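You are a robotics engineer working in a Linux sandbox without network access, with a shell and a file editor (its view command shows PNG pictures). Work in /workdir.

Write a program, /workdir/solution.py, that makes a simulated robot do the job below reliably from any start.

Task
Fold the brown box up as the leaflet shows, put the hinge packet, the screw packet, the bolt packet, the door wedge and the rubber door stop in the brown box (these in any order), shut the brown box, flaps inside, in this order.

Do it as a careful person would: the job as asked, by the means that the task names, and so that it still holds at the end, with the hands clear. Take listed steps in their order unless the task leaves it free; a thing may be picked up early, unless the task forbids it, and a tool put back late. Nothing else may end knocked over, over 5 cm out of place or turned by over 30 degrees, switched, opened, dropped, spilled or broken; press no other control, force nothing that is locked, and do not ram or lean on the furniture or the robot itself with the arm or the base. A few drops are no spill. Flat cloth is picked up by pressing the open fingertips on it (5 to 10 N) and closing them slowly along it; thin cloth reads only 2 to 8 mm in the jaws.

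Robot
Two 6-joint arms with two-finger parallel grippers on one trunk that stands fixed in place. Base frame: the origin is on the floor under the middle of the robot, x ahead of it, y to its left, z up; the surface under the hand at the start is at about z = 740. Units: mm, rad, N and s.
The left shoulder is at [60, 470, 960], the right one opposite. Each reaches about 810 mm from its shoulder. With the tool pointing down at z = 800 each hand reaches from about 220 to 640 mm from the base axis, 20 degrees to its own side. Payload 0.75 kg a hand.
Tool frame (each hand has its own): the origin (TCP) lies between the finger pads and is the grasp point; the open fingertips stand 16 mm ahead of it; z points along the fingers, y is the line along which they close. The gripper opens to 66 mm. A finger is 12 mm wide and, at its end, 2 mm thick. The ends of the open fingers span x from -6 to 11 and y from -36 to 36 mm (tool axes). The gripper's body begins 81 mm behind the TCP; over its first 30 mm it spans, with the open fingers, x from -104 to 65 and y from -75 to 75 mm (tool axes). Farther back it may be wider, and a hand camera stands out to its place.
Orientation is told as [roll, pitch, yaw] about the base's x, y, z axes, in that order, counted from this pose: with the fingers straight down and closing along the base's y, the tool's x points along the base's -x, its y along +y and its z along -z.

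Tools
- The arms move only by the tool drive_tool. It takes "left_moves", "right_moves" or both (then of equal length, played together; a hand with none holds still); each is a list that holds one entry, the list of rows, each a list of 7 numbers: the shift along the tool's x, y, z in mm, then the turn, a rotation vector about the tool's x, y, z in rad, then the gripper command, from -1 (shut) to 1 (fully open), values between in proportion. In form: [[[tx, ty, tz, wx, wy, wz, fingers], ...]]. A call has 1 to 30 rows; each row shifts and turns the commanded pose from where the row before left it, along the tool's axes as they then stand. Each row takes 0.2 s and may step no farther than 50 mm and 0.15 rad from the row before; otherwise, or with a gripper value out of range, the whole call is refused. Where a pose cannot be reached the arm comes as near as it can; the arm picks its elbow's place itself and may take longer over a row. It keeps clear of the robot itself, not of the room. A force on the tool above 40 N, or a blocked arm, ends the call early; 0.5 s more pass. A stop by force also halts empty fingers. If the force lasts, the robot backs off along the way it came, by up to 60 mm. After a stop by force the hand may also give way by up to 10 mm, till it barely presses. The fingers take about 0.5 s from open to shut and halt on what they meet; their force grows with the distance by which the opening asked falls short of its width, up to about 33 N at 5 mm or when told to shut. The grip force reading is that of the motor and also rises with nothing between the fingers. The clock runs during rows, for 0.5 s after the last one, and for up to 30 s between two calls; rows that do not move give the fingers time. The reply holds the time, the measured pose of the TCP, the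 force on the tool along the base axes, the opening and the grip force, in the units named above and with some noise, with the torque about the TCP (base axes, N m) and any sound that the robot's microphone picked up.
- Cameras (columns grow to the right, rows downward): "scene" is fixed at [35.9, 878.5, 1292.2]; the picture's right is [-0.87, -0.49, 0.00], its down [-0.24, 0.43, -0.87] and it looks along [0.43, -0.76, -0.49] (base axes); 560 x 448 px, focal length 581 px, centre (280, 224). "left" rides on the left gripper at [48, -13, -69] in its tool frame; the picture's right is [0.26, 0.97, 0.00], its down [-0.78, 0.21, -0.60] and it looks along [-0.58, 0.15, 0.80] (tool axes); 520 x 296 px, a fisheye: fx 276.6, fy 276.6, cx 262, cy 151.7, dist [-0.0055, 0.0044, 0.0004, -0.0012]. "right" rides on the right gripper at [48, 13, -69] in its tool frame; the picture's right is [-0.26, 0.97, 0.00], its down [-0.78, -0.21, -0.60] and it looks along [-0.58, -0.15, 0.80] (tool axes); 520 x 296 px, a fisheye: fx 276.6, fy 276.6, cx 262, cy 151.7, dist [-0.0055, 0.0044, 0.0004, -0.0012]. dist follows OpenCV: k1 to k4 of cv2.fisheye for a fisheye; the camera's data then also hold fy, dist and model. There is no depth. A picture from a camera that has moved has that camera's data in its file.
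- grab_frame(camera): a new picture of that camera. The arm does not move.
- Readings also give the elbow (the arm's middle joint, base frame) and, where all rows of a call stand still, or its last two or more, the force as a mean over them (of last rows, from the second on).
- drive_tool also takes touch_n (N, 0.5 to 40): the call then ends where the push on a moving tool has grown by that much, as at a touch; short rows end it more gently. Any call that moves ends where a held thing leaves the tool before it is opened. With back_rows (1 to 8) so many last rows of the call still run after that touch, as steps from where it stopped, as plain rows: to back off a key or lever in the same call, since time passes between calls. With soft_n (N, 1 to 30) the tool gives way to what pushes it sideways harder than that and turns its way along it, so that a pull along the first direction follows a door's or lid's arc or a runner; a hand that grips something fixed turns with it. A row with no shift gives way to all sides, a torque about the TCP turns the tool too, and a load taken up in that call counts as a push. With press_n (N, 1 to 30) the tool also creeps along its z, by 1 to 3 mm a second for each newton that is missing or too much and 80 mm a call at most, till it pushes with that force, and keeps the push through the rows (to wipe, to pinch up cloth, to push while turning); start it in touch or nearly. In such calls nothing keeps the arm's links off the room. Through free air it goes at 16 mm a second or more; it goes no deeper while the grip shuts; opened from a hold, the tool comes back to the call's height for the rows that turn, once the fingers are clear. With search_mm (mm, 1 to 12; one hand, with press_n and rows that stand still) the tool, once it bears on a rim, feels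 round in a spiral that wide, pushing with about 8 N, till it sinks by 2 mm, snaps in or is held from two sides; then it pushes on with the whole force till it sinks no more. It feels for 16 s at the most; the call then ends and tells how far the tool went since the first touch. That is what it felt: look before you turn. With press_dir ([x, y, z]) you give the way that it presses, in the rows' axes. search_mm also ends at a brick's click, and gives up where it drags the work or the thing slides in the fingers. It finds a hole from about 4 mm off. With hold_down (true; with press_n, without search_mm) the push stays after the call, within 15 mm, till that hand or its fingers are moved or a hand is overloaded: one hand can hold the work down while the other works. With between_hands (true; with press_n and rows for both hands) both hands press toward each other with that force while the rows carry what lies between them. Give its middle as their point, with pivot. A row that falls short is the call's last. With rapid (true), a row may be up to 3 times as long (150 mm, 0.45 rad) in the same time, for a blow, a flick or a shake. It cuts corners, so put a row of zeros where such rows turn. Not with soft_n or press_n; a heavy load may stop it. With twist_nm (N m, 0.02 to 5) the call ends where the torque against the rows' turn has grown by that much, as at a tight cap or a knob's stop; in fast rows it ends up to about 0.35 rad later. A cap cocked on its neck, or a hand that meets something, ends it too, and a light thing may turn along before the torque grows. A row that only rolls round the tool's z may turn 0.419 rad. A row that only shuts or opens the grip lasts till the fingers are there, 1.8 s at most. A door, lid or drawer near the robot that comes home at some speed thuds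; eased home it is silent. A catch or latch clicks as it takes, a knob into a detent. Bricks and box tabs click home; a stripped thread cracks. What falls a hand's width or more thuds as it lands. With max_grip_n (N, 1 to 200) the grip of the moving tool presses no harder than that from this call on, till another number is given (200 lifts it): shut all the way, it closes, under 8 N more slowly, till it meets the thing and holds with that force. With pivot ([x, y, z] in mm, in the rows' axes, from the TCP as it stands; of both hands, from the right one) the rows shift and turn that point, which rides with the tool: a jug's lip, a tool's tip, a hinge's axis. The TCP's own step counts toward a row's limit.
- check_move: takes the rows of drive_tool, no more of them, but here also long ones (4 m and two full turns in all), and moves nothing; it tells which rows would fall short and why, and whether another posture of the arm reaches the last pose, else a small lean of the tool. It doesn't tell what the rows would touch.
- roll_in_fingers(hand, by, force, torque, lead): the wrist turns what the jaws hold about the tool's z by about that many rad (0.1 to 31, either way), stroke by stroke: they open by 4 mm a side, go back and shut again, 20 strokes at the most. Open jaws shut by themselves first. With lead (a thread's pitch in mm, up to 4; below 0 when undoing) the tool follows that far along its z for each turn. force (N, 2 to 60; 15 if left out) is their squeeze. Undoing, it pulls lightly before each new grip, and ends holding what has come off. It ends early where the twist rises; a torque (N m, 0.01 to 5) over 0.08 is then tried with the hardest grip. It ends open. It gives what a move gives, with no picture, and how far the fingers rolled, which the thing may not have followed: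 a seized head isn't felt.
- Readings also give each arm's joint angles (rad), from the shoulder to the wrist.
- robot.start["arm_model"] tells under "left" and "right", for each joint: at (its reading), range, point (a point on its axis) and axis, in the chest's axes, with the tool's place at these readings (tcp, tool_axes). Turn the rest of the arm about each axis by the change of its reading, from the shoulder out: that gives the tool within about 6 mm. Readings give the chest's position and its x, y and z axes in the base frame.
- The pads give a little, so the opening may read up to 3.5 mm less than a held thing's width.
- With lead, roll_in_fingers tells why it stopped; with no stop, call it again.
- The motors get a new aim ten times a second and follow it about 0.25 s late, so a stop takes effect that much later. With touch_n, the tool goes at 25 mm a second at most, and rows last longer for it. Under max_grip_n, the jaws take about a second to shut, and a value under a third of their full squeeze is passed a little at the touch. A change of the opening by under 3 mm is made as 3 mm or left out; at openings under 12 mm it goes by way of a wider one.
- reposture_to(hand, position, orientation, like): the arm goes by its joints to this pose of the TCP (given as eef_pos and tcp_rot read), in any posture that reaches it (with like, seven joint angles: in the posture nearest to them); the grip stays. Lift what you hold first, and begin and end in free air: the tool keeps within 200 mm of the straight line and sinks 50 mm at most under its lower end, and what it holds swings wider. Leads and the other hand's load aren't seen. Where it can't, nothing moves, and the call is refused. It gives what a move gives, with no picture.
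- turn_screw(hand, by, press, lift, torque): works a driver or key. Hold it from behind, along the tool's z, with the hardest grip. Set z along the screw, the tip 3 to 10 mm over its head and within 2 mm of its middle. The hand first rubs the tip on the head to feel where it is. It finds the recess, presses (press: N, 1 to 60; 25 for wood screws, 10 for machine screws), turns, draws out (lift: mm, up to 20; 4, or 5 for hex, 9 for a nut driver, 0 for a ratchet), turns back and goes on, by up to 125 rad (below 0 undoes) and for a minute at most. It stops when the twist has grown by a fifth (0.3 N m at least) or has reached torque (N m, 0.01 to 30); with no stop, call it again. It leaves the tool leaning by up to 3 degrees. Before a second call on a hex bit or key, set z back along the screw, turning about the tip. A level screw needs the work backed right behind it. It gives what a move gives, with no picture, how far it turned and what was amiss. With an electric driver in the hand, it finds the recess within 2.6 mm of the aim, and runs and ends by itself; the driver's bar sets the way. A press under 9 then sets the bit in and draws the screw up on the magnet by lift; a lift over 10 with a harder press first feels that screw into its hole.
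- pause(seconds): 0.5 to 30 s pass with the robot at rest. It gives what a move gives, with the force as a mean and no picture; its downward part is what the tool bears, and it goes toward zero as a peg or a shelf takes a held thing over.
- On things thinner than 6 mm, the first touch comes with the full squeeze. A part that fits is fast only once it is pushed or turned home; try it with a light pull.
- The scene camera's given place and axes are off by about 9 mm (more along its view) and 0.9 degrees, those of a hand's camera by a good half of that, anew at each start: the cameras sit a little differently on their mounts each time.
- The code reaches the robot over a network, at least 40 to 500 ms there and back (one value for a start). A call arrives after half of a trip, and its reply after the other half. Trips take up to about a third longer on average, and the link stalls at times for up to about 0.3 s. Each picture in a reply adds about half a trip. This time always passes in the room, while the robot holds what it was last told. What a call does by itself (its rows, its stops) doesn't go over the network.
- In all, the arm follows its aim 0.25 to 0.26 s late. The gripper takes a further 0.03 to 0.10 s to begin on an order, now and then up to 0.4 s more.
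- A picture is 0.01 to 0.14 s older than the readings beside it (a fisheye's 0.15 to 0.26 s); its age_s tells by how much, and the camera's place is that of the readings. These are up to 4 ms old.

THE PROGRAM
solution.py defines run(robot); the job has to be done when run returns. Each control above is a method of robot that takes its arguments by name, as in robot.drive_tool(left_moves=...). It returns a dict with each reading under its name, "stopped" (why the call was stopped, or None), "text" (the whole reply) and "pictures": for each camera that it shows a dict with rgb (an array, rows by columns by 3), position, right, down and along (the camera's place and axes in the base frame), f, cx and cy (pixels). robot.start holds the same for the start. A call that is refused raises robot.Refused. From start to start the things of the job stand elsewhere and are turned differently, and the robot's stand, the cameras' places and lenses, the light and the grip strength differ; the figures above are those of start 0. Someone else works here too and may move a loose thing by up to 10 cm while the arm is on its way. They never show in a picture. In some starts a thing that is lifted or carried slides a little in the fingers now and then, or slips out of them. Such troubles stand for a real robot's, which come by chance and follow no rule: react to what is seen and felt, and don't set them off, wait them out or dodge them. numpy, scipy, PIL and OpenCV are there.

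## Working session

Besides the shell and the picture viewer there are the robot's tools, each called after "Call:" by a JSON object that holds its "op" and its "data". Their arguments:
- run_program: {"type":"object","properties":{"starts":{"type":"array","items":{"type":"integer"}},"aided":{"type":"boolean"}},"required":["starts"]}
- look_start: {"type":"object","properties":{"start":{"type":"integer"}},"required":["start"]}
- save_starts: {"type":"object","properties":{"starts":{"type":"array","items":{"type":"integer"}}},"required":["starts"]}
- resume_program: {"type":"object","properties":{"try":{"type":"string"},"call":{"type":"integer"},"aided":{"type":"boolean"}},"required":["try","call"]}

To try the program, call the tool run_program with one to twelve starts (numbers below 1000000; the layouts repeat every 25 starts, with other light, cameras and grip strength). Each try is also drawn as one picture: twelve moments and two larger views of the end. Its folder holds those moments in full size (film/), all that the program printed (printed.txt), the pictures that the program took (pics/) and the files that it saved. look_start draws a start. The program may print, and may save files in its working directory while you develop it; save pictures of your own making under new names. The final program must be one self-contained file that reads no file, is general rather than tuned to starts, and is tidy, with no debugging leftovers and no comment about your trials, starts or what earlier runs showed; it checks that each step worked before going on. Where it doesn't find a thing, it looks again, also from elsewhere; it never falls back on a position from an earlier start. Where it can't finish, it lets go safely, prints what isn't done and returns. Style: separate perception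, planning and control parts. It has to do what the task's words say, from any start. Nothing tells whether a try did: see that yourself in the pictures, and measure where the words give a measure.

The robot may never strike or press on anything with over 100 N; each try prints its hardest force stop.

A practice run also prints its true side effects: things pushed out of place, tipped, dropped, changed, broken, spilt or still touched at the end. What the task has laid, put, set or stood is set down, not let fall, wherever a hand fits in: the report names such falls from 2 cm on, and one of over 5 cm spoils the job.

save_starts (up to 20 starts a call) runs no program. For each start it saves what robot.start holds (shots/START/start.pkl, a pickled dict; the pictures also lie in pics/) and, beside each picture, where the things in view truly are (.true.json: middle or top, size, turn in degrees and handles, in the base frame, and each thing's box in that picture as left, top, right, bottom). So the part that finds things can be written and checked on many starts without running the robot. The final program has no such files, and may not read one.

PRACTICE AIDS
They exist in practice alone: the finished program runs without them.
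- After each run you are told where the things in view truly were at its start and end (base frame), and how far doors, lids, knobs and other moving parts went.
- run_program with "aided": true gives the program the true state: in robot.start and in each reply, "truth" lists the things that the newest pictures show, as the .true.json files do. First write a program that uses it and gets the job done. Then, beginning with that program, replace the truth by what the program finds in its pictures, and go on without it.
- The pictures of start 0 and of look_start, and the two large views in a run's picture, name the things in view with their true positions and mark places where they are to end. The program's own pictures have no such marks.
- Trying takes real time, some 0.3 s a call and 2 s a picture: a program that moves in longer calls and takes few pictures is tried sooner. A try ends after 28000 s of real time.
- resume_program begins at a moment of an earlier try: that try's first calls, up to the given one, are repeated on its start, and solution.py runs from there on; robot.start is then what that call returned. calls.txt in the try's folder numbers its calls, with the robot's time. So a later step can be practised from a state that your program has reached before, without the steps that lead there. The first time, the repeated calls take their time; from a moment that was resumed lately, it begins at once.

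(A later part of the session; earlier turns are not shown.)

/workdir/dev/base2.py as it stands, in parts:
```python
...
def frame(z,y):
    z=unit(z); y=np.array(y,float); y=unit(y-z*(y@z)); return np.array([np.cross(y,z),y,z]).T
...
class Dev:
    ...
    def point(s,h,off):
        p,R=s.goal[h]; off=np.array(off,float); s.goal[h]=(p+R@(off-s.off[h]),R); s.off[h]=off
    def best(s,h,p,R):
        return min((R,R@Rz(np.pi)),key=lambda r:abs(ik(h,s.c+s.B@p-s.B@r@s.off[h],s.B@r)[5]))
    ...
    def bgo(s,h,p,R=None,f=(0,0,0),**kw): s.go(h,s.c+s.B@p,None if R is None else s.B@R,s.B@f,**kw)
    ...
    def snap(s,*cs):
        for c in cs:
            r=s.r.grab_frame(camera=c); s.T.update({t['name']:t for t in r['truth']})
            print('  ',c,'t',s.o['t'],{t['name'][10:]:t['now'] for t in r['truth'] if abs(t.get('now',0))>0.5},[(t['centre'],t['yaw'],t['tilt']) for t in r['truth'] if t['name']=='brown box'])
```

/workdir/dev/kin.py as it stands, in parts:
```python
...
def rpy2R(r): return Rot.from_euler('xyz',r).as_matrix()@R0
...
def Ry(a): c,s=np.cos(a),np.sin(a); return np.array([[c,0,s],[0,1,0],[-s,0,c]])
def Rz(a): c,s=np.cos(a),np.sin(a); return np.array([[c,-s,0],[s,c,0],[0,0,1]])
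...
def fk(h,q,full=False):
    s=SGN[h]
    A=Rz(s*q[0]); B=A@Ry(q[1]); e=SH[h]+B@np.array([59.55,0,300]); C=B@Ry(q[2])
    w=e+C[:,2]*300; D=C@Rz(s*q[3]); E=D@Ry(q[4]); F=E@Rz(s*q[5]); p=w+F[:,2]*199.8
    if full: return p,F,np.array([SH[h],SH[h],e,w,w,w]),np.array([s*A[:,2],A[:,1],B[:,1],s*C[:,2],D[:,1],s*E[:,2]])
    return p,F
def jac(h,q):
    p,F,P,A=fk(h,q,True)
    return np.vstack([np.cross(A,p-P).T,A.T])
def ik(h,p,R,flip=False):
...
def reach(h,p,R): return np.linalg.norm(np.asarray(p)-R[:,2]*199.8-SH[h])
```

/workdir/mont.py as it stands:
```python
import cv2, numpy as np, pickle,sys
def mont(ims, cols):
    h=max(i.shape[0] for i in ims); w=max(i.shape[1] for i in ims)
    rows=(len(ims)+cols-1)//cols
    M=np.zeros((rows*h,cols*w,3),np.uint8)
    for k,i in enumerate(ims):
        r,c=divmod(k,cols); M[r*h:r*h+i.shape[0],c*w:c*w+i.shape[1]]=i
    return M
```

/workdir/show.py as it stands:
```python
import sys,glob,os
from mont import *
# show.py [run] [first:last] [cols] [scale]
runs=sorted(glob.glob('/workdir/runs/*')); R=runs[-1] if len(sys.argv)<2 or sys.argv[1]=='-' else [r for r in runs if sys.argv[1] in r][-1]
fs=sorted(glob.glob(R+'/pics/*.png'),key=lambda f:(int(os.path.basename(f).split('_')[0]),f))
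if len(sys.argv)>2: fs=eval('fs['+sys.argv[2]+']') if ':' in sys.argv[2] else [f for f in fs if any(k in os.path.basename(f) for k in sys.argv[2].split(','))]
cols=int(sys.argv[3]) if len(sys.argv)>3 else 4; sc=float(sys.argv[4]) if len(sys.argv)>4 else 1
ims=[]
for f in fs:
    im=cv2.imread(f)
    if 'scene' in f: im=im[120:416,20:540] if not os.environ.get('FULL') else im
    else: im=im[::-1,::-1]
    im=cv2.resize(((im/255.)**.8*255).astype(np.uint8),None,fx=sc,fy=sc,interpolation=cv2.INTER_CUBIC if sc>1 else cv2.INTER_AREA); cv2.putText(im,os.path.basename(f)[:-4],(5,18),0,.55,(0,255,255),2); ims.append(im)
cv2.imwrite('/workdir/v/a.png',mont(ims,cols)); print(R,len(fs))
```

Call:
{"op": "run_program", "data": {"starts": [12], "aided": true}}

```text
start 12: the program ran to its end; ended at 74 s after 85 calls; force stops 1, the hardest at 43 N; side effects: kit box is still touched; picture: runs/012_start12/film.png
truly, at the start (base frame, mm): brown box middle [431.0, 67.0, 741.0], turned -178.0 degrees; hinge packet middle [657.0, 339.0, 749.0], turned -101.0 degrees; brown box inside top [431.0, 65.0, 743.0], turned -178.0 degrees; screw packet middle [329.0, 320.0, 750.0], turned 136.0 degrees; bolt packet middle [414.0, 432.0, 749.0], turned 146.0 degrees; door wedge middle [525.0, -393.0, 750.0], turned -71.0 degrees; rubber door stop middle [370.0, -334.0, 750.0], turned -156.0 degrees; brown box right back ear middle [305.0, -43.0, 741.0], turned to 0.0 degrees (shut 90.0, open 0.0); brown box right lid wing middle [319.0, -147.0, 741.0], turned to 0.0 degrees (shut 90.0, open 0.0); brown box back wall middle [436.0, -38.0, 741.0], turned to -0.0 degrees (shut 90.0, open 0.0); brown box wall top middle [426.0, 200.0, 741.0], turned to -0.0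 degrees (shut 90.0, open 0.0); brown box front wall middle [427.0, 173.0, 741.0], turned to -0.0 degrees (shut 90.0, open 0.0); brown box inner wall middle [425.0, 227.0, 741.0], turned to -0.0 degrees (shut 90.0, open 0.0); brown box lid middle [439.0, -139.0, 741.0], turned to 0.0 degrees (shut 90.0, open 0.0); brown box right front ear middle [297.0, 169.0, 741.0], turned to -0.0 degrees (shut 90.0, open 0.0); brown box right side middle [301.0, 62.0, 741.0], turned to 0.0 degrees (shut 90.0, open 0.0)
truly, at the end (base frame, mm): brown box middle [436.0, 66.0, 741.0], turned -179.0 degrees; hinge packet middle [657.0, 339.0, 749.0], turned -101.0 degrees; brown box inside top [436.0, 64.0, 743.0], turned -179.0 degrees; screw packet middle [329.0, 320.0, 750.0], turned 136.0 degrees; bolt packet middle [414.0, 432.0, 749.0], turned 146.0 degrees; door wedge middle [525.0, -393.0, 750.0], turned -71.0 degrees; rubber door stop middle [370.0, -334.0, 750.0], turned -156.0 degrees; brown box back wall middle [438.0, -40.0, 742.0], turned to 0.1 degrees (shut 90.0, open 0.0); brown box inner wall middle [433.0, 226.0, 742.0], turned to 0.2 degrees (shut 90.0, open 0.0); brown box wall top middle [433.0, 199.0, 742.0], turned to -0.0 degrees (shut 90.0, open 0.0); brown box front wall middle [434.0, 171.0, 742.0], turned to 0.1 degrees (shut 90.0, open 0.0); brown box right back ear middle [308.0, -42.0, 742.0], turned to 1.3 degrees (shut 90.0, open 0.0); brown box right side middle [305.0, 63.0, 742.0], turned to 0.2 degrees (shut 90.0, open 0.0); brown box lid middle [440.0, -141.0, 742.0], turned to -0.1 degrees (shut 90.0, open 0.0); brown box right front ear middle [303.0, 170.0, 742.0], turned to 0.3 degrees (shut 90.0, open 0.0); brown box right lid wing middle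 [320.0, -146.0, 742.0], turned to 0.0 degrees (shut 90.0, open 0.0)
truly, parts that move: brown box right back ear turns from 90 (shut) to 0 (open) degrees: 0 at the start, 0 to 1.3 on the way, 1.3 at the end; brown box right lid wing turns from 90 (shut) to 0 (open) degrees: 0 at the start, 0 to 0 on the way, 0 at the end; brown box back wall turns from 90 (shut) to 0 (open) degrees: -0 at the start, -0 to 1.4 on the way, 0.1 at the end; brown box wall top turns from 90 (shut) to 0 (open) degrees: -0 at the start, -0.1 to 8.4 on the way, -0 at the end; brown box front wall turns from 90 (shut) to 0 (open) degrees: -0 at the start, -0 to 13.8 on the way, 0.1 at the end; brown box inner wall turns from 90 (shut) to 0 (open) degrees: -0 at the start, -0 to 7.3 on the way, 0.2 at the end; brown box lid turns from 90 (shut) to 0 (open) degrees: 0 at the start, -0.5 to 0 on the way, -0.1 at the end; brown box right front ear turns from 90 (shut) to 0 (open) degrees: -0 at the start, -0.1 to 0.3 on the way, 0.3 at the end
 hand): the force on the tool passed its limit at 43 N (the readings are from after the stop); the commanded pose is now the me
l t 73.2 goal [  -0. -200.   50.] at [   4.  -172.9   42.5] F [ 5.7 -2.4  2. ] w 66.0 ('stops so far', '1, the hardest at 43 N') ('stopped in row 1 (right hand)', 'the force on the tool passed its limit at 43 N (the readings are from after the stop); the commanded pose is now the measured one')
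   left t 73.2 {'right back ear': 1.3} [([436.0, 66.0, 741.0], -179.0, 0)]
```

```bash
cd /workdir; grep -v '^$' runs/012_start12/printed.txt | cut -c1-200 | sed 's/ goal / /; s/w 66.0//'
```

```text
r t 2.6 [30. 65. 60.] at [30.1 66.6 64.3] F [-0.7 -0.5  2. ] w 0.0
r t 3.7 [30. 65. 20.] at [28.9 65.6 23.3] F [-0.6 -2.4  2.1] w 0.0
r t 5.1 [30. 65.  9.] at [30.  67.5  9.4] F [4.5 5.3 3.8] w 0.0
r t 7.0 [30. 65.  9.] at [29.7 67.6  9.2] F [ 0.4  1.  30.9] w 0.0
l t 10.4 [163. -40.  60.] at [162.7 -40.2  61.1] F [-0.3  2.   3. ] 
l t 11.5 [163. -40.  15.] at [162.4 -38.1  17.3] F [-0.8  1.1  2. ] 
l t 13.0 [163. -40.   0.] at [163.3 -40.8  -1.2] F [0.2 0.6 5.7] 
l t 14.3 [154. -40.   0.] at [154.  -41.5  -1.1] F [ 7.3 -6.2  4.2] 
l t 15.2 [154. -40.   0.] at [153.8 -41.6  -1.1] F [ 9.4 -5.   2.8] 
   left t 15.2 {} [([432.0, 68.0, 741.0], -178.0, 0)]
l t 16.5 [154. -40.   0.] at [153.5 -41.7  -0.9] F [11.3 -6.5  1.8] 
   left t 16.5 {} [([432.0, 67.0, 741.0], -178.0, 0)]
l t 17.7 [154.  -40.    1.5] at [153.1 -42.2  -0.4] F [ 8.9 -2.2 -0.7] 
   left t 17.7 {'right side': 1.1} [([432.0, 67.0, 741.0], -178.0, 0)]
l t 18.8 [153.9 -40.    3. ] at [152.9 -42.2  -0.3] F [ 7.6 -0.2 -3.4] 
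   left t 18.8 {'right side': 1.1} [([433.0, 67.0, 741.0], -178.0, 0)]
l t 19.9 [153.8 -40.    4.5] at [152.5 -42.1   0.5] F [ 6.   3.5 -4.8] 
   left t 19.9 {'right side': 1.8} [([433.0, 67.0, 741.0], -178.0, 0)]
l t 21.1 [153.6 -40.    6. ] at [152.  -42.4   2.4] F [ 7.1  1.2 -5. ] 
   left t 21.1 {'right side': 4.4} [([433.0, 67.0, 741.0], -178.0, 0)]
l t 22.2 [153.3 -40.    8. ] at [151.5 -42.6   5.5] F [ 6.6  0.9 -6.6] 
   left t 22.2 {'right side': 8.0} [([433.0, 67.0, 741.0], -178.0, 0)]
l t 23.6 [152.7 -40.   11. ] at [151.  -42.7   8.1] F [ 6.9 -0.8 -7.4] 
   left t 23.6 {'back wall': 0.6, 'right side': 9.8} [([434.0, 67.0, 742.0], -178.0, 0)]
l t 25.1 [151.6 -40.   15. ] at [133.3 -45.6  17.7] F [-0.3 -0.4 -3.3] 
   left t 25.1 {} [([434.0, 67.0, 741.0], -179.0, 0)]
l t 26.4 [150. -40.  40.] at [146.2 -41.6  39.2] F [-0.  -0.4 -3. ] 
   left t 26.4 {'left back ear': 1.1} [([434.0, 67.0, 741.0], -179.0, 0)]
l t 27.6 [163. -40.  60.] at [163.4 -38.8  60.3] F [-2.   6.7 -3. ] 
l t 28.7 [163. -40.  15.] at [163.8 -39.1  16.7] F [-1.1  0.7  1.4] 
l t 30.2 [163. -40.   0.] at [165.  -42.2  -1.3] F [ 1.5 -2.8  6. ] 
l t 31.5 [154. -40.   0.] at [147.7 -41.6   2.2] F [ 3.5 -4.5  1.6] 
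l t 32.6 [154. -40.   0.] at [137.1 -45.9   3. ] F [ 1.4 -4.4  1.5] 
   left t 32.6 {} [([434.0, 67.0, 741.0], -179.0, 0)]
l t 33.7 [154. -40.   0.] at [135.8 -44.    3.5] F [ 0.8  0.2 -0.3] 
   left t 33.7 {} [([434.0, 67.0, 741.0], -179.0, 0)]
l t 35.1 [150. -40.  40.] at [145.1 -41.2  39.6] F [ 0.3 -0.  -3. ] 
   left t 35.1 {'left back ear': 1.1} [([434.0, 67.0, 741.0], -179.0, 0)]
l t 36.7 [150. -40. 100.] at [146.1 -42.6  97.7] F [-0.8  0.7 -2.9] 
l t 40.2 [   0. -190.   80.] at [  -0.5 -189.7   80. ] F [-0.9 -1.   2.4] 
l t 41.4 [   0. -190.   15.] at [  -2.4 -189.1   15.8] F [-1.8 -0.   2.1] 
l t 42.8 [   0. -190.    1.] at [   1.  -190.7   -0.2] F [2.3 0.2 3.8] 
l t 44.1 [   0. -181.    1.] at [   1.  -180.7    0.1] F [ 4.7 -7.8  2.7] 
l t 45.0 [   0. -181.    1.] at [   0.5 -180.5    0.2] F [  5.8 -11.3   1.8] 
   left t 45.0 {} [([434.0, 67.0, 741.0], -179.0, 0)]
l t 46.2 [  -0. -181.    1.] at [   0.4 -180.5    0.3] F [  5.3 -11.2   0.9] 
   left t 46.2 {} [([434.0, 67.0, 741.0], -179.0, 0)]
l t 47.3 [   0.  -181.     2.5] at [   0.2 -180.4    0.5] F [  2.1 -10.9  -0.6] 
   left t 47.3 {} [([434.0, 67.0, 741.0], -179.0, 0)]
l t 48.5 [  -0.  -180.9    4. ] at [   0.3 -180.4    1.2] F [  2.  -10.6  -3.4] 
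   left t 48.5 {'front wall': 0.6} [([434.0, 67.0, 741.0], -179.0, 0)]
l t 49.6 [  -0.  -180.8    6. ] at [   0.  -180.2    3.8] F [-1.9 -9.3 -4.1] 
   left t 49.6 {'inner wall': 0.6, 'wall top': 0.8, 'front wall': 1.4} [([434.0, 66.0, 741.0], -179.0, 0)]
l t 50.8 [   0.  -180.6    8. ] at [   6.7 -164.5   10.9] F [ 0.1  0.2 -4. ] 
   left t 50.8 {'inner wall': 1.0, 'wall top': 1.2, 'front wall': 0.8} [([434.0, 66.0, 741.0], -179.0, 0)]
l t 52.1 [  -0. -200.   50.] at [  -2.  -198.4   50.8] F [-4.9  1.4 -3.6] 
   left t 52.1 {'inner wall': 1.0, 'wall top': 1.2, 'front wall': 0.8, 'left back ear': 1.1} [([434.0, 66.0, 741.0], -179.0, 0)]
l t 53.3 [   0. -190.   80.] at [  -0.4 -187.9   81.2] F [ 0.2 -0.6 -3.8] 
l t 54.4 [   0. -190.   15.] at [  -0.7 -187.8   16.3] F [-1.1 -0.6  1.9] 
l t 55.9 [   0. -190.    1.] at [   1.7 -189.1   -0.4] F [ 2.5 -2.9  4.9] 
l t 57.2 [   0. -181.    1.] at [   3.1 -179.9    0.8] F [ 5.7 -6.2  1.6] 
l t 58.1 [   0. -181.    1.] at [   2.2 -178.8    1.3] F [-0.6 -9.3  2. ] 
   left t 58.1 {'inner wall': 1.0, 'wall top': 1.2, 'front wall': 1.5} [([434.0, 66.0, 741.0], -179.0, 0)]
l t 59.3 [  -0. -181.    1.] at [   2.1 -178.8    1.3] F [ 2.4 -9.6 -0.2] 
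   left t 59.3 {'inner wall': 1.0, 'wall top': 1.2, 'front wall': 1.5} [([434.0, 66.0, 741.0], -179.0, 0)]
l t 60.5 [   0.  -181.     2.5] at [   2.1 -178.9    1.8] F [ 0.7 -6.8 -3.5] 
   left t 60.5 {'inner wall': 1.0, 'wall top': 1.2, 'front wall': 1.8} [([434.0, 66.0, 741.0], -179.0, 0)]
l t 61.7 [  -0.  -180.9    4. ] at [   1.9 -178.6    2.3] F [-3.9 -6.5 -4.8] 
   left t 61.7 {'inner wall': 1.0, 'wall top': 1.2, 'front wall': 2.1} [([434.0, 66.0, 741.0], -179.0, 0)]
l t 62.9 [  -0.  -180.8    6. ] at [   2.  -178.8    6. ] F [ 0.1 -7.5 -4.4] 
   left t 62.9 {'inner wall': 1.3, 'wall top': 1.7, 'front wall': 3.8} [([434.0, 66.0, 741.0], -179.0, 0)]
l t 64.0 [   0.  -180.6    8. ] at [   2.  -177.9    9.2] F [-1.1 -6.3 -5.8] 
   left t 64.0 {'inner wall': 2.3, 'wall top': 2.8, 'front wall': 4.9} [([434.0, 66.0, 741.0], -179.0, 0)]
l t 65.5 [   0.  -180.2   11. ] at [   1.9 -177.5   11.7] F [-0.4 -5.9 -4.6] 
   left t 65.5 {'inner wall': 2.8, 'wall top': 3.4, 'front wall': 5.7} [([434.0, 66.0, 741.0], -179.0, 0)]
l t 66.9 [  -0.  -179.5   15. ] at [   1.8 -177.    14.4] F [-0.2 -5.1 -4.9] 
   left t 66.9 {'inner wall': 3.5, 'wall top': 4.1, 'front wall': 7.1} [([434.0, 66.0, 741.0], -179.0, 0)]
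l t 68.4 [   0.  -178.3   20. ] at [   1.9 -175.9   19.8] F [ 0.3 -5.7 -4.9] 
   left t 68.4 {'inner wall': 4.6, 'wall top': 5.3, 'front wall': 8.6} [([434.0, 66.0, 741.0], -179.0, 0)]
l t 70.1 [  -0.  -174.7   30. ] at [   1.9 -173.1   28.6] F [ 0.5 -3.9 -5.8] 
   left t 70.1 {'inner wall': 6.4, 'wall top': 7.4, 'front wall': 12.0} [([434.0, 66.0, 742.0], -179.0, 0)]
l t 71.9 [   0.  -169.4   40. ] at [   1.7 -170.9   37.6] F [ 0.5 -3.5 -5.2] 
   left t 71.9 {'inner wall': 7.3, 'back wall': 1.4, 'wall top': 8.4, 'front wall': 13.8, 'right back ear': 1.3} [([435.0, 66.0, 743.0], -179.0, 1)]
STOP stopped in row 1 (right hand): the force on the tool passed its limit at 43 N (the readings are from after the stop); the commanded pose is now the me
l t 73.2 [  -0. -200.   50.] at [   4.  -172.9   42.5] F [ 5.7 -2.4  2. ]  ('stops so far', '1, the hardest at 43 N') ('stopped in row 1 (right hand)', 'the force on the tool passed its lim
   left t 73.2 {'right back ear': 1.3} [([436.0, 66.0, 741.0], -179.0, 0)]
```

```bash
cd /workdir; cat > dev/e8.py <<'E'
def run(robot):
    d=Dev(robot); d.c=np.array([431.3,67.2,740]); d.B=Rz(np.radians(-177.77))
    h='left'
    Rl=d.best(h,[130,-30,20],frame([0,0,-1],[1,0,0])); sg=np.sign(Rl[0,1]); d.point(h,[0,-33*sg,16])
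    G=lambda w:w/33-1
    T=lambda a:Ry(-np.radians(a))@Rl
    d.bgo(h,[93,-30,60],T(-2),g=1); d.bgo(h,[93,-30,15]); d.bgo(h,[93,-30,2.5],f=[0,0,-2],step=4); d.bgo(h,[93,-30,2.5],f=[0,0,-22]); d.snap('left')
    d.bgo(h,[93,-30,2.5],f=[0,0,-22],g=G(50),max_grip_n=14); robot.pause(seconds=1); d.snap('left')
    d.bgo(h,[93,-30,2.5],f=[0,0,-22]); w=d.o['left_width']
    d.point(h,[0,-w/2*sg,16]); p=d.B.T@(d.goal[h][0]-d.c)
    for a in (3,8,14,20,27,35,45):
        d.bgo(h,p,T(a),f=[0,0,-22],rstep=.05); d.snap('left')
    d.snap('scene')
    d.bgo(h,p,T(45),f=[0,0,-22],g=1); robot.pause(seconds=1); d.snap('left')
    d.bgo(h,p+[0,0,2]);d.bgo(h,p+[-10,0,60]); d.snap('left','scene')
    robot.pause(seconds=20); d.snap('left')
    print('\n'*2000)
E
cat dev/kin.py dev/base2.py dev/e8.py > solution.py; cat > pr.sh <<'E'
#!/bin/bash
d=$(ls -d /workdir/runs/*${1}* | tail -1); echo $d; grep -v '^$' $d/printed.txt | cut -c1-${2:-220} | sed 's/ goal / /; s/w 66.0//'
E
chmod +x pr.sh
```

```text
(no output)
```

Call:
{"op": "run_program", "data": {"starts": [12], "aided": true}}

```text
start 12: the program ran to its end; ended at 56 s after 33 calls; force stops 1, the hardest at 50 N; side effects: kit box is still touched; picture: runs/013_start12/film.png
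truly, at the start (base frame, mm): brown box middle [431.0, 67.0, 741.0], turned -178.0 degrees; hinge packet middle [657.0, 339.0, 749.0], turned -101.0 degrees; brown box inside top [431.0, 65.0, 743.0], turned -178.0 degrees; screw packet middle [329.0, 320.0, 750.0], turned 136.0 degrees; bolt packet middle [414.0, 432.0, 749.0], turned 146.0 degrees; door wedge middle [525.0, -393.0, 750.0], turned -71.0 degrees; rubber door stop middle [370.0, -334.0, 750.0], turned -156.0 degrees; brown box right back ear middle [305.0, -43.0, 741.0], turned to 0.0 degrees (shut 90.0, open 0.0); brown box right lid wing middle [319.0, -147.0, 741.0], turned to 0.0 degrees (shut 90.0, open 0.0); brown box back wall middle [436.0, -38.0, 741.0], turned to -0.0 degrees (shut 90.0, open 0.0); brown box wall top middle [426.0, 200.0, 741.0], turned to -0.0 degrees (shut 90.0, open 0.0); brown box front wall middle [427.0, 173.0, 741.0], turned to -0.0 degrees (shut 90.0, open 0.0); brown box inner wall middle [425.0, 227.0, 741.0], turned to -0.0 degrees (shut 90.0, open 0.0); brown box lid middle [439.0, -139.0, 741.0], turned to 0.0 degrees (shut 90.0, open 0.0); brown box right front ear middle [297.0, 169.0, 741.0], turned to -0.0 degrees (shut 90.0, open 0.0); brown box right side middle [301.0, 62.0, 741.0], turned to 0.0 degrees (shut 90.0, open 0.0)
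truly, at the end (base frame, mm): brown box middle [446.0, 64.0, 819.0], turned -178.0 degrees; hinge packet middle [657.0, 339.0, 749.0], turned -101.0 degrees; brown box inside top [445.0, 62.0, 820.0], turned -178.0 degrees; screw packet middle [329.0, 320.0, 750.0], turned 136.0 degrees; bolt packet middle [414.0, 432.0, 749.0], turned 146.0 degrees; door wedge middle [525.0, -393.0, 750.0], turned -71.0 degrees; rubber door stop middle [370.0, -334.0, 750.0], turned -156.0 degrees; brown box right side middle [317.0, 59.0, 800.0], turned to 19.1 degrees (shut 90.0, open 0.0); brown box right front ear middle [313.0, 166.0, 802.0], turned to 0.1 degrees (shut 90.0, open 0.0); brown box front wall middle [441.0, 170.0, 820.0], turned to 0.2 degrees (shut 90.0, open 0.0); brown box wall top middle [440.0, 197.0, 821.0], turned to -0.0 degrees (shut 90.0, open 0.0); brown box right back ear middle [322.0, -46.0, 798.0], turned to 0.0 degrees (shut 90.0, open 0.0); brown box inner wall middle [439.0, 224.0, 821.0], turned to -0.0 degrees (shut 90.0, open 0.0); brown box back wall middle [450.0, -42.0, 816.0], turned to -2.3 degrees (shut 90.0, open 0.0); brown box right lid wing middle [338.0, -150.0, 784.0], turned to 0.8 degrees (shut 90.0, open 0.0); brown box lid middle [456.0, -142.0, 809.0], turned to -1.5 degrees (shut 90.0, open 0.0)
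truly, parts that move: brown box right back ear turns from 90 (shut) to 0 (open) degrees: 0 at the start, 0 to 0.1 on the way, 0 at the end; brown box right lid wing turns from 90 (shut) to 0 (open) degrees: 0 at the start, 0 to 0.8 on the way, 0.8 at the end; brown box back wall turns from 90 (shut) to 0 (open) degrees: -0 at the start, -2.9 to 0.1 on the way, -2.3 at the end; brown box wall top turns from 90 (shut) to 0 (open) degrees: -0 at the start, -0 to -0 on the way, -0 at the end; brown box front wall turns from 90 (shut) to 0 (open) degrees: -0 at the start, -0 to 0.2 on the way, 0.2 at the end; brown box inner wall turns from 90 (shut) to 0 (open) degrees: -0 at the start, -0 to -0 on the way, -0 at the end; brown box lid turns from 90 (shut) to 0 (open) degrees: 0 at the start, -2 to 0 on the way, -1.5 at the end; brown box right front ear turns from 90 (shut) to 0 (open) degrees: -0 at the start, -0 to 0.1 on the way, 0.1 at the end
oal [ 86.  -30.   62.4] at [ 84.5 -31.1  56.1] F [-6.6  5.7 -4.1] w 66.0 ('stops so far', '1, the hardest at 50 N')
   left t 34.5 {'right side': 19.1, 'back wall': -2.6, 'right lid wing': 0.8, 'lid': -1.7} [([445.0, 64.0, 806.0], -178.0, 6)]
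   scene t 34.5 {'right side': 19.1, 'back wall': -2.9, 'right lid wing': 0.8, 'lid': -2.0} [([445.0, 64.0, 808.0], -178.0, 7)]
   left t 34.5 {'right side': 19.1, 'back wall': -2.4, 'right lid wing': 0.8, 'lid': -1.5} [([445.0, 64.0, 819.0], -178.0, 12)]
```

```bash
cd /workdir; ./pr.sh
```

```text
/workdir/runs/013_start12
l t 3.1 [ 93. -30.  60.] at [ 92.7 -29.5  63.2] F [-0.8  1.3  1.7] 
l t 4.2 [ 93. -30.  15.] at [ 92.8 -28.8  16.8] F [-0.2  0.3  2.6] 
l t 5.7 [ 93.  -30.    2.5] at [ 94.1 -31.1   1.2] F [ 0.8 -0.2  5. ] 
l t 7.5 [ 93.  -30.    2.5] at [ 94.2 -30.9   0.7] F [ 0.5 -1.2 30.2] 
   left t 7.5 {} [([431.0, 67.0, 741.0], -178.0, 0)]
l t 13.4 [ 93.  -30.    2.5] at [ 92.  -31.4   0.7] F [-2.3  1.2 31.2] w 60.0 ('left_mean force', '[1.7, -1.29, 31.26]') ('right_mean force', '[0.72, 1.12, 0.41]')
   left t 13.4 {} [([431.0, 67.0, 741.0], -178.0, 0)]
l t 16.4 [ 93.  -30.    2.5] at [ 92.  -31.4   0.7] F [-1.6  1.7 32.6] w 60.0 ('left_mean force', '[1.57, -1.1, 31.54]') ('right_mean force', '[0.48, 0.91, 0.01]')
l t 17.6 [ 96.  -30.    2.4] at [ 94.9 -31.6   0.8] F [ 4.  -6.6 33. ] w 59.8
   left t 17.6 {'right side': 6.6} [([431.0, 67.0, 741.0], -178.0, 0)]
l t 18.9 [ 96.  -30.    2.4] at [ 94.7 -32.    0.8] F [ 4.6 -6.1 30.9] w 59.3
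   left t 18.9 {'right side': 13.0} [([431.0, 67.0, 741.0], -178.0, 0)]
l t 20.5 [ 96.  -30.    2.4] at [ 94.3 -32.4   0.8] F [ 4.7 -7.2 31.9] w 58.7
   left t 20.5 {'right side': 20.5} [([431.0, 67.0, 741.0], -178.0, 0)]
l t 22.5 [ 96.  -30.    2.4] at [ 93.8 -32.6   0.6] F [ 5.9 -8.1 33.6] w 58.0
   left t 22.5 {'right side': 28.2} [([431.0, 67.0, 741.0], -178.0, 0)]
l t 24.6 [ 96.  -30.    2.4] at [ 93.3 -33.    0.2] F [ 7.4 -9.3 34.2] w 56.8
   left t 24.6 {'right side': 36.5} [([431.0, 67.0, 741.0], -178.0, 0)]
l t 26.2 [ 96.  -30.    2.4] at [ 93.2 -33.1  -0.3] F [  7.5 -10.5  33.1] w 54.7
   left t 26.2 {'right side': 45.9} [([431.0, 67.0, 741.0], -178.0, 0)]
l t 28.0 [ 96.  -30.    2.4] at [ 90.5 -33.5  -4.4] F [  7.4 -10.7  33. ] w 45.8
   left t 28.0 {'right side': 19.1} [([431.0, 67.0, 741.0], -178.0, 0)]
   scene t 28.0 {'right side': 19.1} [([431.0, 67.0, 741.0], -178.0, 0)]
STOP stopped in row 1 (left hand): the force on the tool passed its limit at 50 N (the readings are from after the stop); the commanded pose is now the mea
l t 29.5 [ 96.  -30.    2.4] at [ 96.3 -32.2   2.4] F [ 5.4 -6.   3.8] w 65.1 ('left_mean force', '[-9.07, 10.82, 34.66]') ('right_mean force', '[-0.85, -2.1, -1.26]') ('stops so far', '1, the hardest at 50 N') ('st
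   left t 29.5 {'right side': 19.1} [([429.0, 65.0, 751.0], -178.0, 4)]
l t 33.3 [ 96.  -30.    4.4] at [ 97.  -30.4   2.8] F [ 6.  -5.4  3.6] w 65.5 ('stops so far', '1, the hardest at 50 N')
l t 34.5 [ 86.  -30.   62.4] at [ 84.5 -31.1  56.1] F [-6.6  5.7 -4.1]  ('stops so far', '1, the hardest at 50 N')
   left t 34.5 {'right side': 19.1, 'back wall': -2.6, 'right lid wing': 0.8, 'lid': -1.7} [([445.0, 64.0, 806.0], -178.0, 6)]
   scene t 34.5 {'right side': 19.1, 'back wall': -2.9, 'right lid wing': 0.8, 'lid': -2.0} [([445.0, 64.0, 808.0], -178.0, 7)]
   left t 34.5 {'right side': 19.1, 'back wall': -2.4, 'right lid wing': 0.8, 'lid': -1.5} [([445.0, 64.0, 819.0], -178.0, 12)]
```

```bash
cd /workdir; python3 show.py - 3: 4 0.8
```

```text
/workdir/runs/013_start12 14
```

View /workdir/v/a.png

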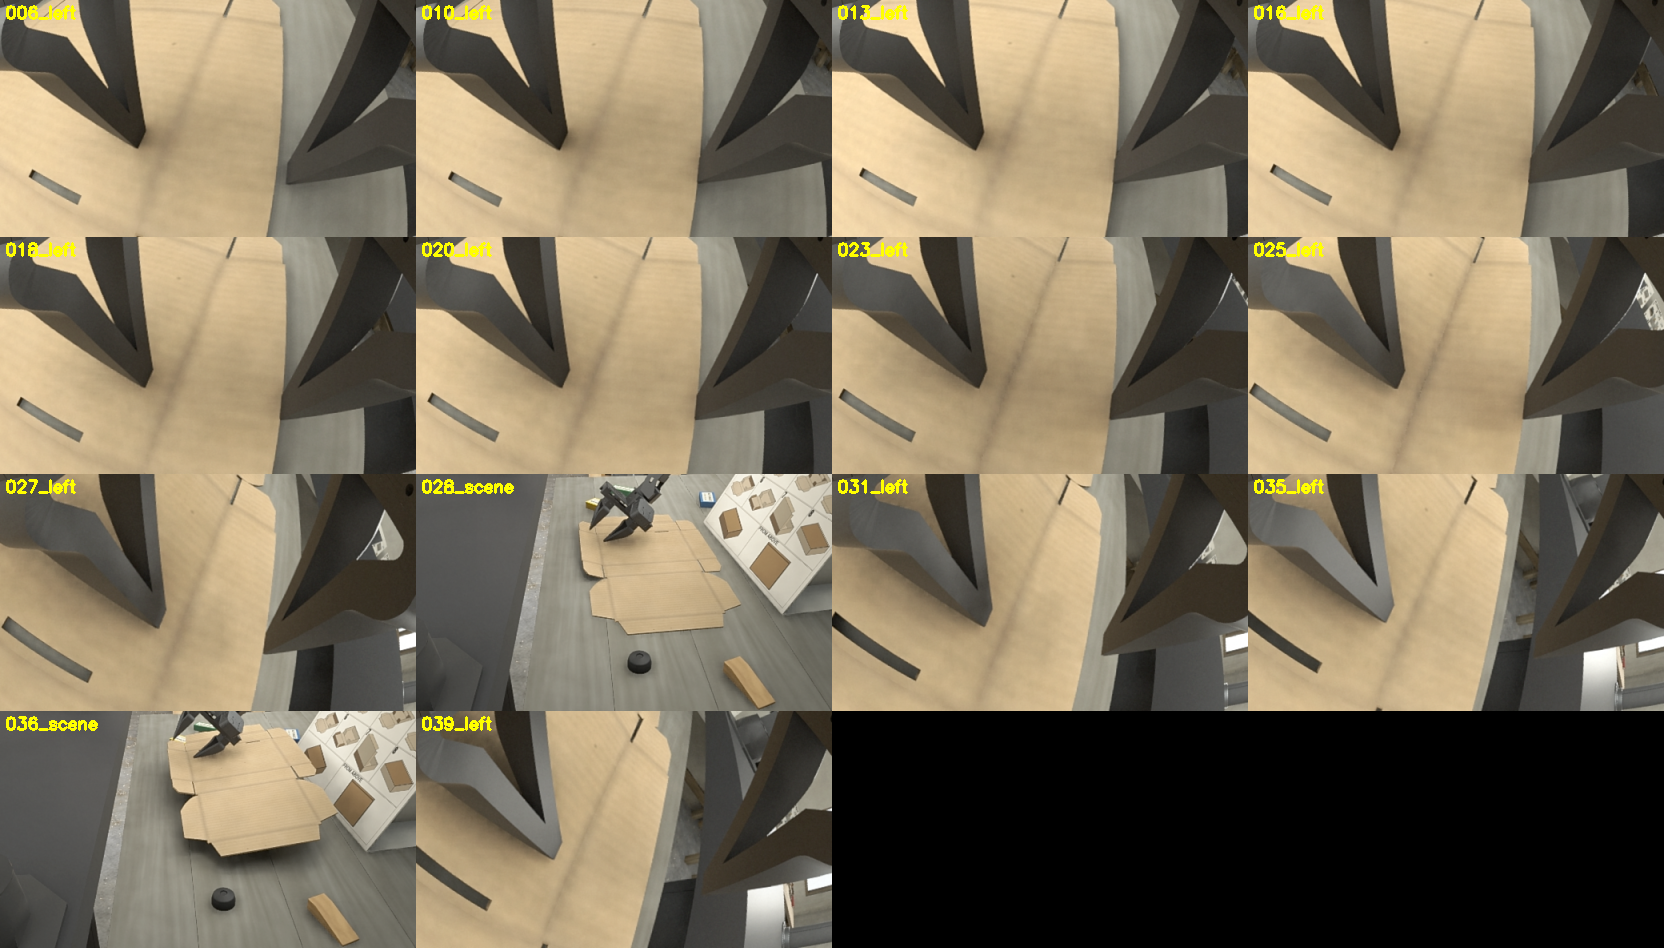

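```bash
cd /workdir; cat > dev/base3.py <<'E'
import cv2, pickle, time, os, json
np.set_printoptions(precision=1,suppress=True,linewidth=200)
rad=np.radians
def pose(o,h): return np.array(o[h+'_eef_pos'],float), rpy2R(o[h+'_tcp_rot'])
def unit(v): v=np.array(v,float); return v/np.linalg.norm(v)
def frame(z,y):
    z=unit(z); y=np.array(y,float); y=unit(y-z*(y@z)); return np.array([np.cross(y,z),y,z]).T
def rot(ax,deg): return Rot.from_rotvec(unit(ax)*rad(deg)).as_matrix()
def grav(h,q):
    p,R,P,A=fk(h,q,True); e=P[2]; w=P[3]
    m=[(1.0,(P[1]+e)/2+ (e-P[1])*.2,1),(0.8,(e+w)/2,2),(0.9,w+R[:,2]*80,5)]
    t=np.zeros(6)
    for mm,c,k in m:
        for j in range(k+1): t[j]+=np.dot(np.cross((c-P[j])/1000,[0,0,-9.81*mm]),A[j])
    return t
CAL={'left':(np.radians([-1,.76,-1.33,1.87,1.21,-.15]),np.radians([0,-.06,.31,-.04,.03,0])),'right':(np.radians([-.69,-.94,-.26,3.,.07,1.92]),np.radians([0,.02,.21,1.46,.84,0]))}
KP=np.array([76,165,200,50,42,20.]); FR=np.array([6,12,8,2,2,4])/1000; BIAS=np.array([0,-4,0,0,-3,0])/1000
class Arm:
    """goal: point p (world) of tool offset off, orientation R, force f, opening w"""
    def __init__(s,d,h):
        s.d=d; s.h=h; s.cmd=pose(d.o,h); s.w=66. if d.o[h+'_width']>62 else max(0,d.o[h+'_width']-6); s.off=np.array([0,0,16.]); s.f=np.zeros(3); s.fr=np.zeros(6); s.p,s.R=s.tip(); s.rows=[]
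    def dq(s,q): return CAL[s.h][0]+CAL[s.h][1]*grav(s.h,q)
    def tip(s):
        q=ik(s.h,*pose(s.d.o,s.h)); p,R=fk(s.h,q+s.dq(q)); return p+R@s.off,R
    def btip(s): return s.d.B.T@(s.tip()[0]-s.d.c)
    def joints(s,p,R):
        q=ik(s.h,p,R); assert q is not None,(s.h,p,reach(s.h,p,R)); return q-s.dq(q)
    def best(s,p,R):
        d=s.d; return min((R,R@Rz(np.pi)),key=lambda r:abs(ik(s.h,d.c+d.B@p-d.B@r[:,2]*16,d.B@r)[5]))
    def point(s,off):
        off=np.array(off,float); s.p=s.p+s.R@(off-s.off); s.off=off; return s
    def to(s,p=None,R=None,f=None,w=None,off=None,step=35,rstep=.13,n=1,jump=False):
        d=s.d; h=s.h
        p1=s.p if p is None else d.c+d.B@np.array(p,float); R1=s.R if R is None else d.B@R; f1=s.f if f is None else d.B@np.array(f,float); w1=s.w if w is None else w; o1=s.off if off is None else np.array(off,float)
        rv=Rot.from_matrix(s.R.T@R1).as_rotvec(); n=max(n,int(np.ceil(max(np.linalg.norm(p1-s.p)/step,np.linalg.norm(o1-s.off)/step,np.linalg.norm(rv)/rstep,np.linalg.norm(f1-s.f)/4))))
        qp=s.joints(s.p-s.R@s.off,s.R); pc,Rc=s.cmd
        for k in range(1,n+1):
            u=k/n; pt,Rt,f,o=s.p+(p1-s.p)*u,s.R@Rot.from_rotvec(rv*u).as_matrix(),s.f+(f1-s.f)*u,s.off+(o1-s.off)*u
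            q=s.joints(pt-Rt@o,Rt); s.fr=np.clip(s.fr+(q-qp)*1.5,-FR,FR); qp=q; J=jac(h,q)
            tau=(J[:3].T@f+J[3:].T@np.cross(Rt@o,f))/1000
            p,R=fk(h,q+tau/KP+s.fr*.8+BIAS)
            s.rows.append([*map(float,Rc.T@(p-pc)),*map(float,Rot.from_matrix(Rc.T@R).as_rotvec()),float(np.clip((w1 if jump else s.w+(w1-s.w)*u)/33-1,-1,1))]); pc,Rc=p,R
        s.cmd=(pc,Rc); s.p,s.R,s.f,s.w,s.off=p1,R1,f1,w1,o1
        return s
    def run(s,*snap,**kw): s.d.run(*snap,**kw); return s
class Dev:
    def __init__(s,robot,c,yaw):
        s.r=robot; s.o=robot.start; s.keys=set(s.o)|{'left_mean force','right_mean force','stops so far'}; s.c=np.array([*c,740.]); s.B=Rz(rad(yaw)); s.L=Arm(s,'left'); s.R=Arm(s,'right'); s.T={}
    def run(s,*snap,**kw):
        A=[a for a in (s.L,s.R) if a.rows]; n=max(len(a.rows) for a in A)
        for a in A: a.rows+=[[0]*6+[a.rows[-1][6]]]*(n-len(a.rows))
        for i in range(0,n,30):
            s.o=s.r.drive_tool(**{a.h+'_moves':[a.rows[i:i+30]] for a in A},**kw)
            if s.o['stopped']: break
        for a in A:
            a.rows=[]
            print(a.h[0],'t',s.o['t'],s.B.T@(a.p-s.c),'at',a.btip(),'F',s.B.T@s.o[a.h+'_contact_force'],'w',s.o[a.h+'_width'],s.o[a.h+'_finger_force'],*[(k,str(v)[:150]) for k,v in s.o.items() if k not in s.keys and 'allow' not in k])
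        if s.o['stopped'] or any('short' in k for k in s.o):
            print('STOP',str(s.o['stopped'])[:150])
            for a in A: a.cmd=pose(s.o,a.h); a.p,a.R=a.tip(); a.f=np.zeros(3)
        s.snap(*snap)
    def snap(s,*cs):
        for c in cs:
            r=s.r.grab_frame(camera=c); s.T.update({t['name']:t for t in r['truth']})
            print('     ',c,{t['name'][10:]:t['now'] for t in r['truth'] if abs(t.get('now',0))>1.5},[(t['centre'],t['yaw'],t['tilt']) for t in r['truth'] if t['name']=='brown box'])
    def ang(s,n): return s.T['brown box '+n]['now']
    def relocate(s):
        t=s.T['brown box']; s.c=np.array([*t['centre'][:2],740.]); s.B=Rz(rad(t['yaw']))
def pinch(d,a,cp,out,L,th,amax,gap=4,dmax=24,S=13,F=15,tilt=0,final=False,snaps=1,z0=2.0):
    """cp: crease point (box), out: outward unit, L flap length, th rest angle"""
    out=np.array(out,float); cp=np.array(cp,float); up=np.array([0,0,1.]); ax=np.cross(out,up)
    e=L*np.cos(rad(th))+1.4*np.sin(rad(th)); dd=min(dmax,66-gap-e); w0=min(66,dd+e+gap)
    R=a.best(cp,frame(-up+np.tan(rad(tilt))*ax,out)); sg=np.sign(R[:,1]@out)
    T=lambda al:rot(ax,al)@R
    O=lambda w:[0,-w/2*sg,16]
    I=cp-out*dd+up*z0
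    a.point(O(a.w)).to(I+up*70,T(-2),w=w0,off=O(w0),f=[0,0,0]).to(I+up*12).to(I,f=[0,0,-2],step=4).run()
    a.to(f=[0,0,-F]).run()
    wc=dd+e; a.to(w=max(0,wc-14),jump=True,off=O(wc),n=6).run(max_grip_n=S)
    b0=np.arctan2(L*np.sin(rad(th)),dd+L*np.cos(rad(th))); sft=L*np.sin(rad(th))
    for al in np.linspace(0,amax,snaps+1)[1:]:
        b=b0+rad(al+2); t=b+np.arcsin(dd*np.sin(b)/L); IE=np.hypot(dd+L*np.cos(t),L*np.sin(t)); w=np.sqrt(max(IE**2-sft**2,9))
        a.to(R=T(al),off=O(w),w=max(0,w-12),rstep=.05).run(a.h); print('      expect',np.degrees(t),w)
    if final:
        a.to(cp-out*3+up*z0,off=O(4),w=0,n=10).run(a.h,max_grip_n=30)
        a.to(R=T(0),f=[0,0,-5],rstep=.08).run(a.h)
        a.to(f=[0,0,0]).to(cp-out*3+up*6).to(w=30,n=3).run(a.h)
        a.to(cp-out*3+up*70,w=66).run(a.h)
    else:
        w=min(66,d.o[a.h+'_width']+10)
        a.to(R=T(amax-22),off=O(w-5),w=w,f=[0,0,-4],rstep=.08).to(I+up*5,f=[0,0,0]).to(I+up*50,T(5),w=66,off=O(66)).run(a.h)
E
cat > dev/e9.py <<'E'
def run(robot):
    d=Dev(robot,(431.3,67.2),-177.77); a=d.L
    for k,(am,fin) in enumerate(((33,0),(45,0),(30,1))):
        pinch(d,a,[106.55,-30,0],[1,0,0],48.2,d.ang('right side') if k else 0,am,final=fin,snaps=3); d.relocate()
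    robot.pause(seconds=20); d.snap('left','scene')
    print('\n'*2000)
E
cat dev/kin.py dev/base3.py dev/e9.py > solution.py
```

```text
(no output)
```

Call:
{"op": "run_program", "data": {"starts": [12], "aided": true}}

```text
start 12: the program ran to its end; ended at 88 s after 42 calls; force stops 1, the hardest at 40 N; side effects: none; picture: runs/014_start12/film.png
truly, at the start (base frame, mm): brown box middle [431.0, 67.0, 741.0], turned -178.0 degrees; hinge packet middle [657.0, 339.0, 749.0], turned -101.0 degrees; brown box inside top [431.0, 65.0, 743.0], turned -178.0 degrees; screw packet middle [329.0, 320.0, 750.0], turned 136.0 degrees; bolt packet middle [414.0, 432.0, 749.0], turned 146.0 degrees; door wedge middle [525.0, -393.0, 750.0], turned -71.0 degrees; rubber door stop middle [370.0, -334.0, 750.0], turned -156.0 degrees; brown box right back ear middle [305.0, -43.0, 741.0], turned to 0.0 degrees (shut 90.0, open 0.0); brown box right lid wing middle [319.0, -147.0, 741.0], turned to 0.0 degrees (shut 90.0, open 0.0); brown box back wall middle [436.0, -38.0, 741.0], turned to -0.0 degrees (shut 90.0, open 0.0); brown box wall top middle [426.0, 200.0, 741.0], turned to -0.0 degrees (shut 90.0, open 0.0); brown box front wall middle [427.0, 173.0, 741.0], turned to -0.0 degrees (shut 90.0, open 0.0); brown box inner wall middle [425.0, 227.0, 741.0], turned to -0.0 degrees (shut 90.0, open 0.0); brown box lid middle [439.0, -139.0, 741.0], turned to 0.0 degrees (shut 90.0, open 0.0); brown box right front ear middle [297.0, 169.0, 741.0], turned to -0.0 degrees (shut 90.0, open 0.0); brown box right side middle [301.0, 62.0, 741.0], turned to 0.0 degrees (shut 90.0, open 0.0)
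truly, at the end (base frame, mm): brown box middle [461.0, 56.0, 742.0], turned -178.0 degrees; hinge packet middle [657.0, 339.0, 749.0], turned -101.0 degrees; brown box inside top [461.0, 54.0, 743.0], turned -178.0 degrees; screw packet middle [329.0, 320.0, 750.0], turned 136.0 degrees; bolt packet middle [414.0, 432.0, 749.0], turned 146.0 degrees; door wedge middle [525.0, -393.0, 750.0], turned -71.0 degrees; rubber door stop middle [370.0, -334.0, 750.0], turned -156.0 degrees; brown box right side middle [343.0, 51.0, 763.0], turned to 60.9 degrees (shut 90.0, open 0.0); brown box right front ear middle [339.0, 159.0, 763.0], turned to 0.0 degrees (shut 90.0, open 0.0); brown box right back ear middle [347.0, -54.0, 762.0], turned to 0.0 degrees (shut 90.0, open 0.0); brown box front wall middle [457.0, 162.0, 742.0], turned to 0.4 degrees (shut 90.0, open 0.0); brown box wall top middle [456.0, 189.0, 742.0], turned to -0.0 degrees (shut 90.0, open 0.0); brown box inner wall middle [455.0, 216.0, 742.0], turned to -0.0 degrees (shut 90.0, open 0.0); brown box back wall middle [465.0, -50.0, 742.0], turned to -0.0 degrees (shut 90.0, open 0.0); brown box right lid wing middle [349.0, -158.0, 742.0], turned to 0.2 degrees (shut 90.0, open 0.0); brown box left side middle [592.0, 61.0, 742.0], turned to 0.2 degrees (shut 90.0, open 0.0)
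truly, parts that move: brown box right back ear turns from 90 (shut) to 0 (open) degrees: 0 at the start, 0 to 0 on the way, 0 at the end; brown box right lid wing turns from 90 (shut) to 0 (open) degrees: 0 at the start, 0 to 0.2 on the way, 0.2 at the end; brown box back wall turns from 90 (shut) to 0 (open) degrees: -0 at the start, -0 to 0.2 on the way, -0 at the end; brown box wall top turns from 90 (shut) to 0 (open) degrees: -0 at the start, -0 to -0 on the way, -0 at the end; brown box front wall turns from 90 (shut) to 0 (open) degrees: -0 at the start, -0 to 0.6 on the way, 0.4 at the end; brown box inner wall turns from 90 (shut) to 0 (open) degrees: -0 at the start, -0 to -0 on the way, -0 at the end; brown box lid turns from 90 (shut) to 0 (open) degrees: 0 at the start, 0 to 0 on the way, 0 at the end; brown box right front ear turns from 90 (shut) to 0 (open) degrees: -0 at the start, -0 to -0 on the way, 0 at the end
left {'right side': 89.4} [([459.0, 57.0, 741.0], -178.0, 0)]
l t 65.3 [103.5 -30.    6. ] at [102.9 -30.9   5.6] F [-0.7  0.8 -3.3] w 30.4 0.1
      left {'right side': 60.9} [([461.0, 56.0, 742.0], -178.0, 0)]
l t 66.7 [103.5 -30.   70. ] at [101.8 -28.5  68.2] F [-1.8  1.2 -3.5] w 66.0 0.1
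      left {'right side': 60.9} [([461.0, 56.0, 742.0], -178.0, 0)]
      left {'right side': 60.9} [([461.0, 56.0, 742.0], -178.0, 0)]
      scene {'right side': 60.9} [([461.0, 56.0, 742.0], -178.0, 0)]
```

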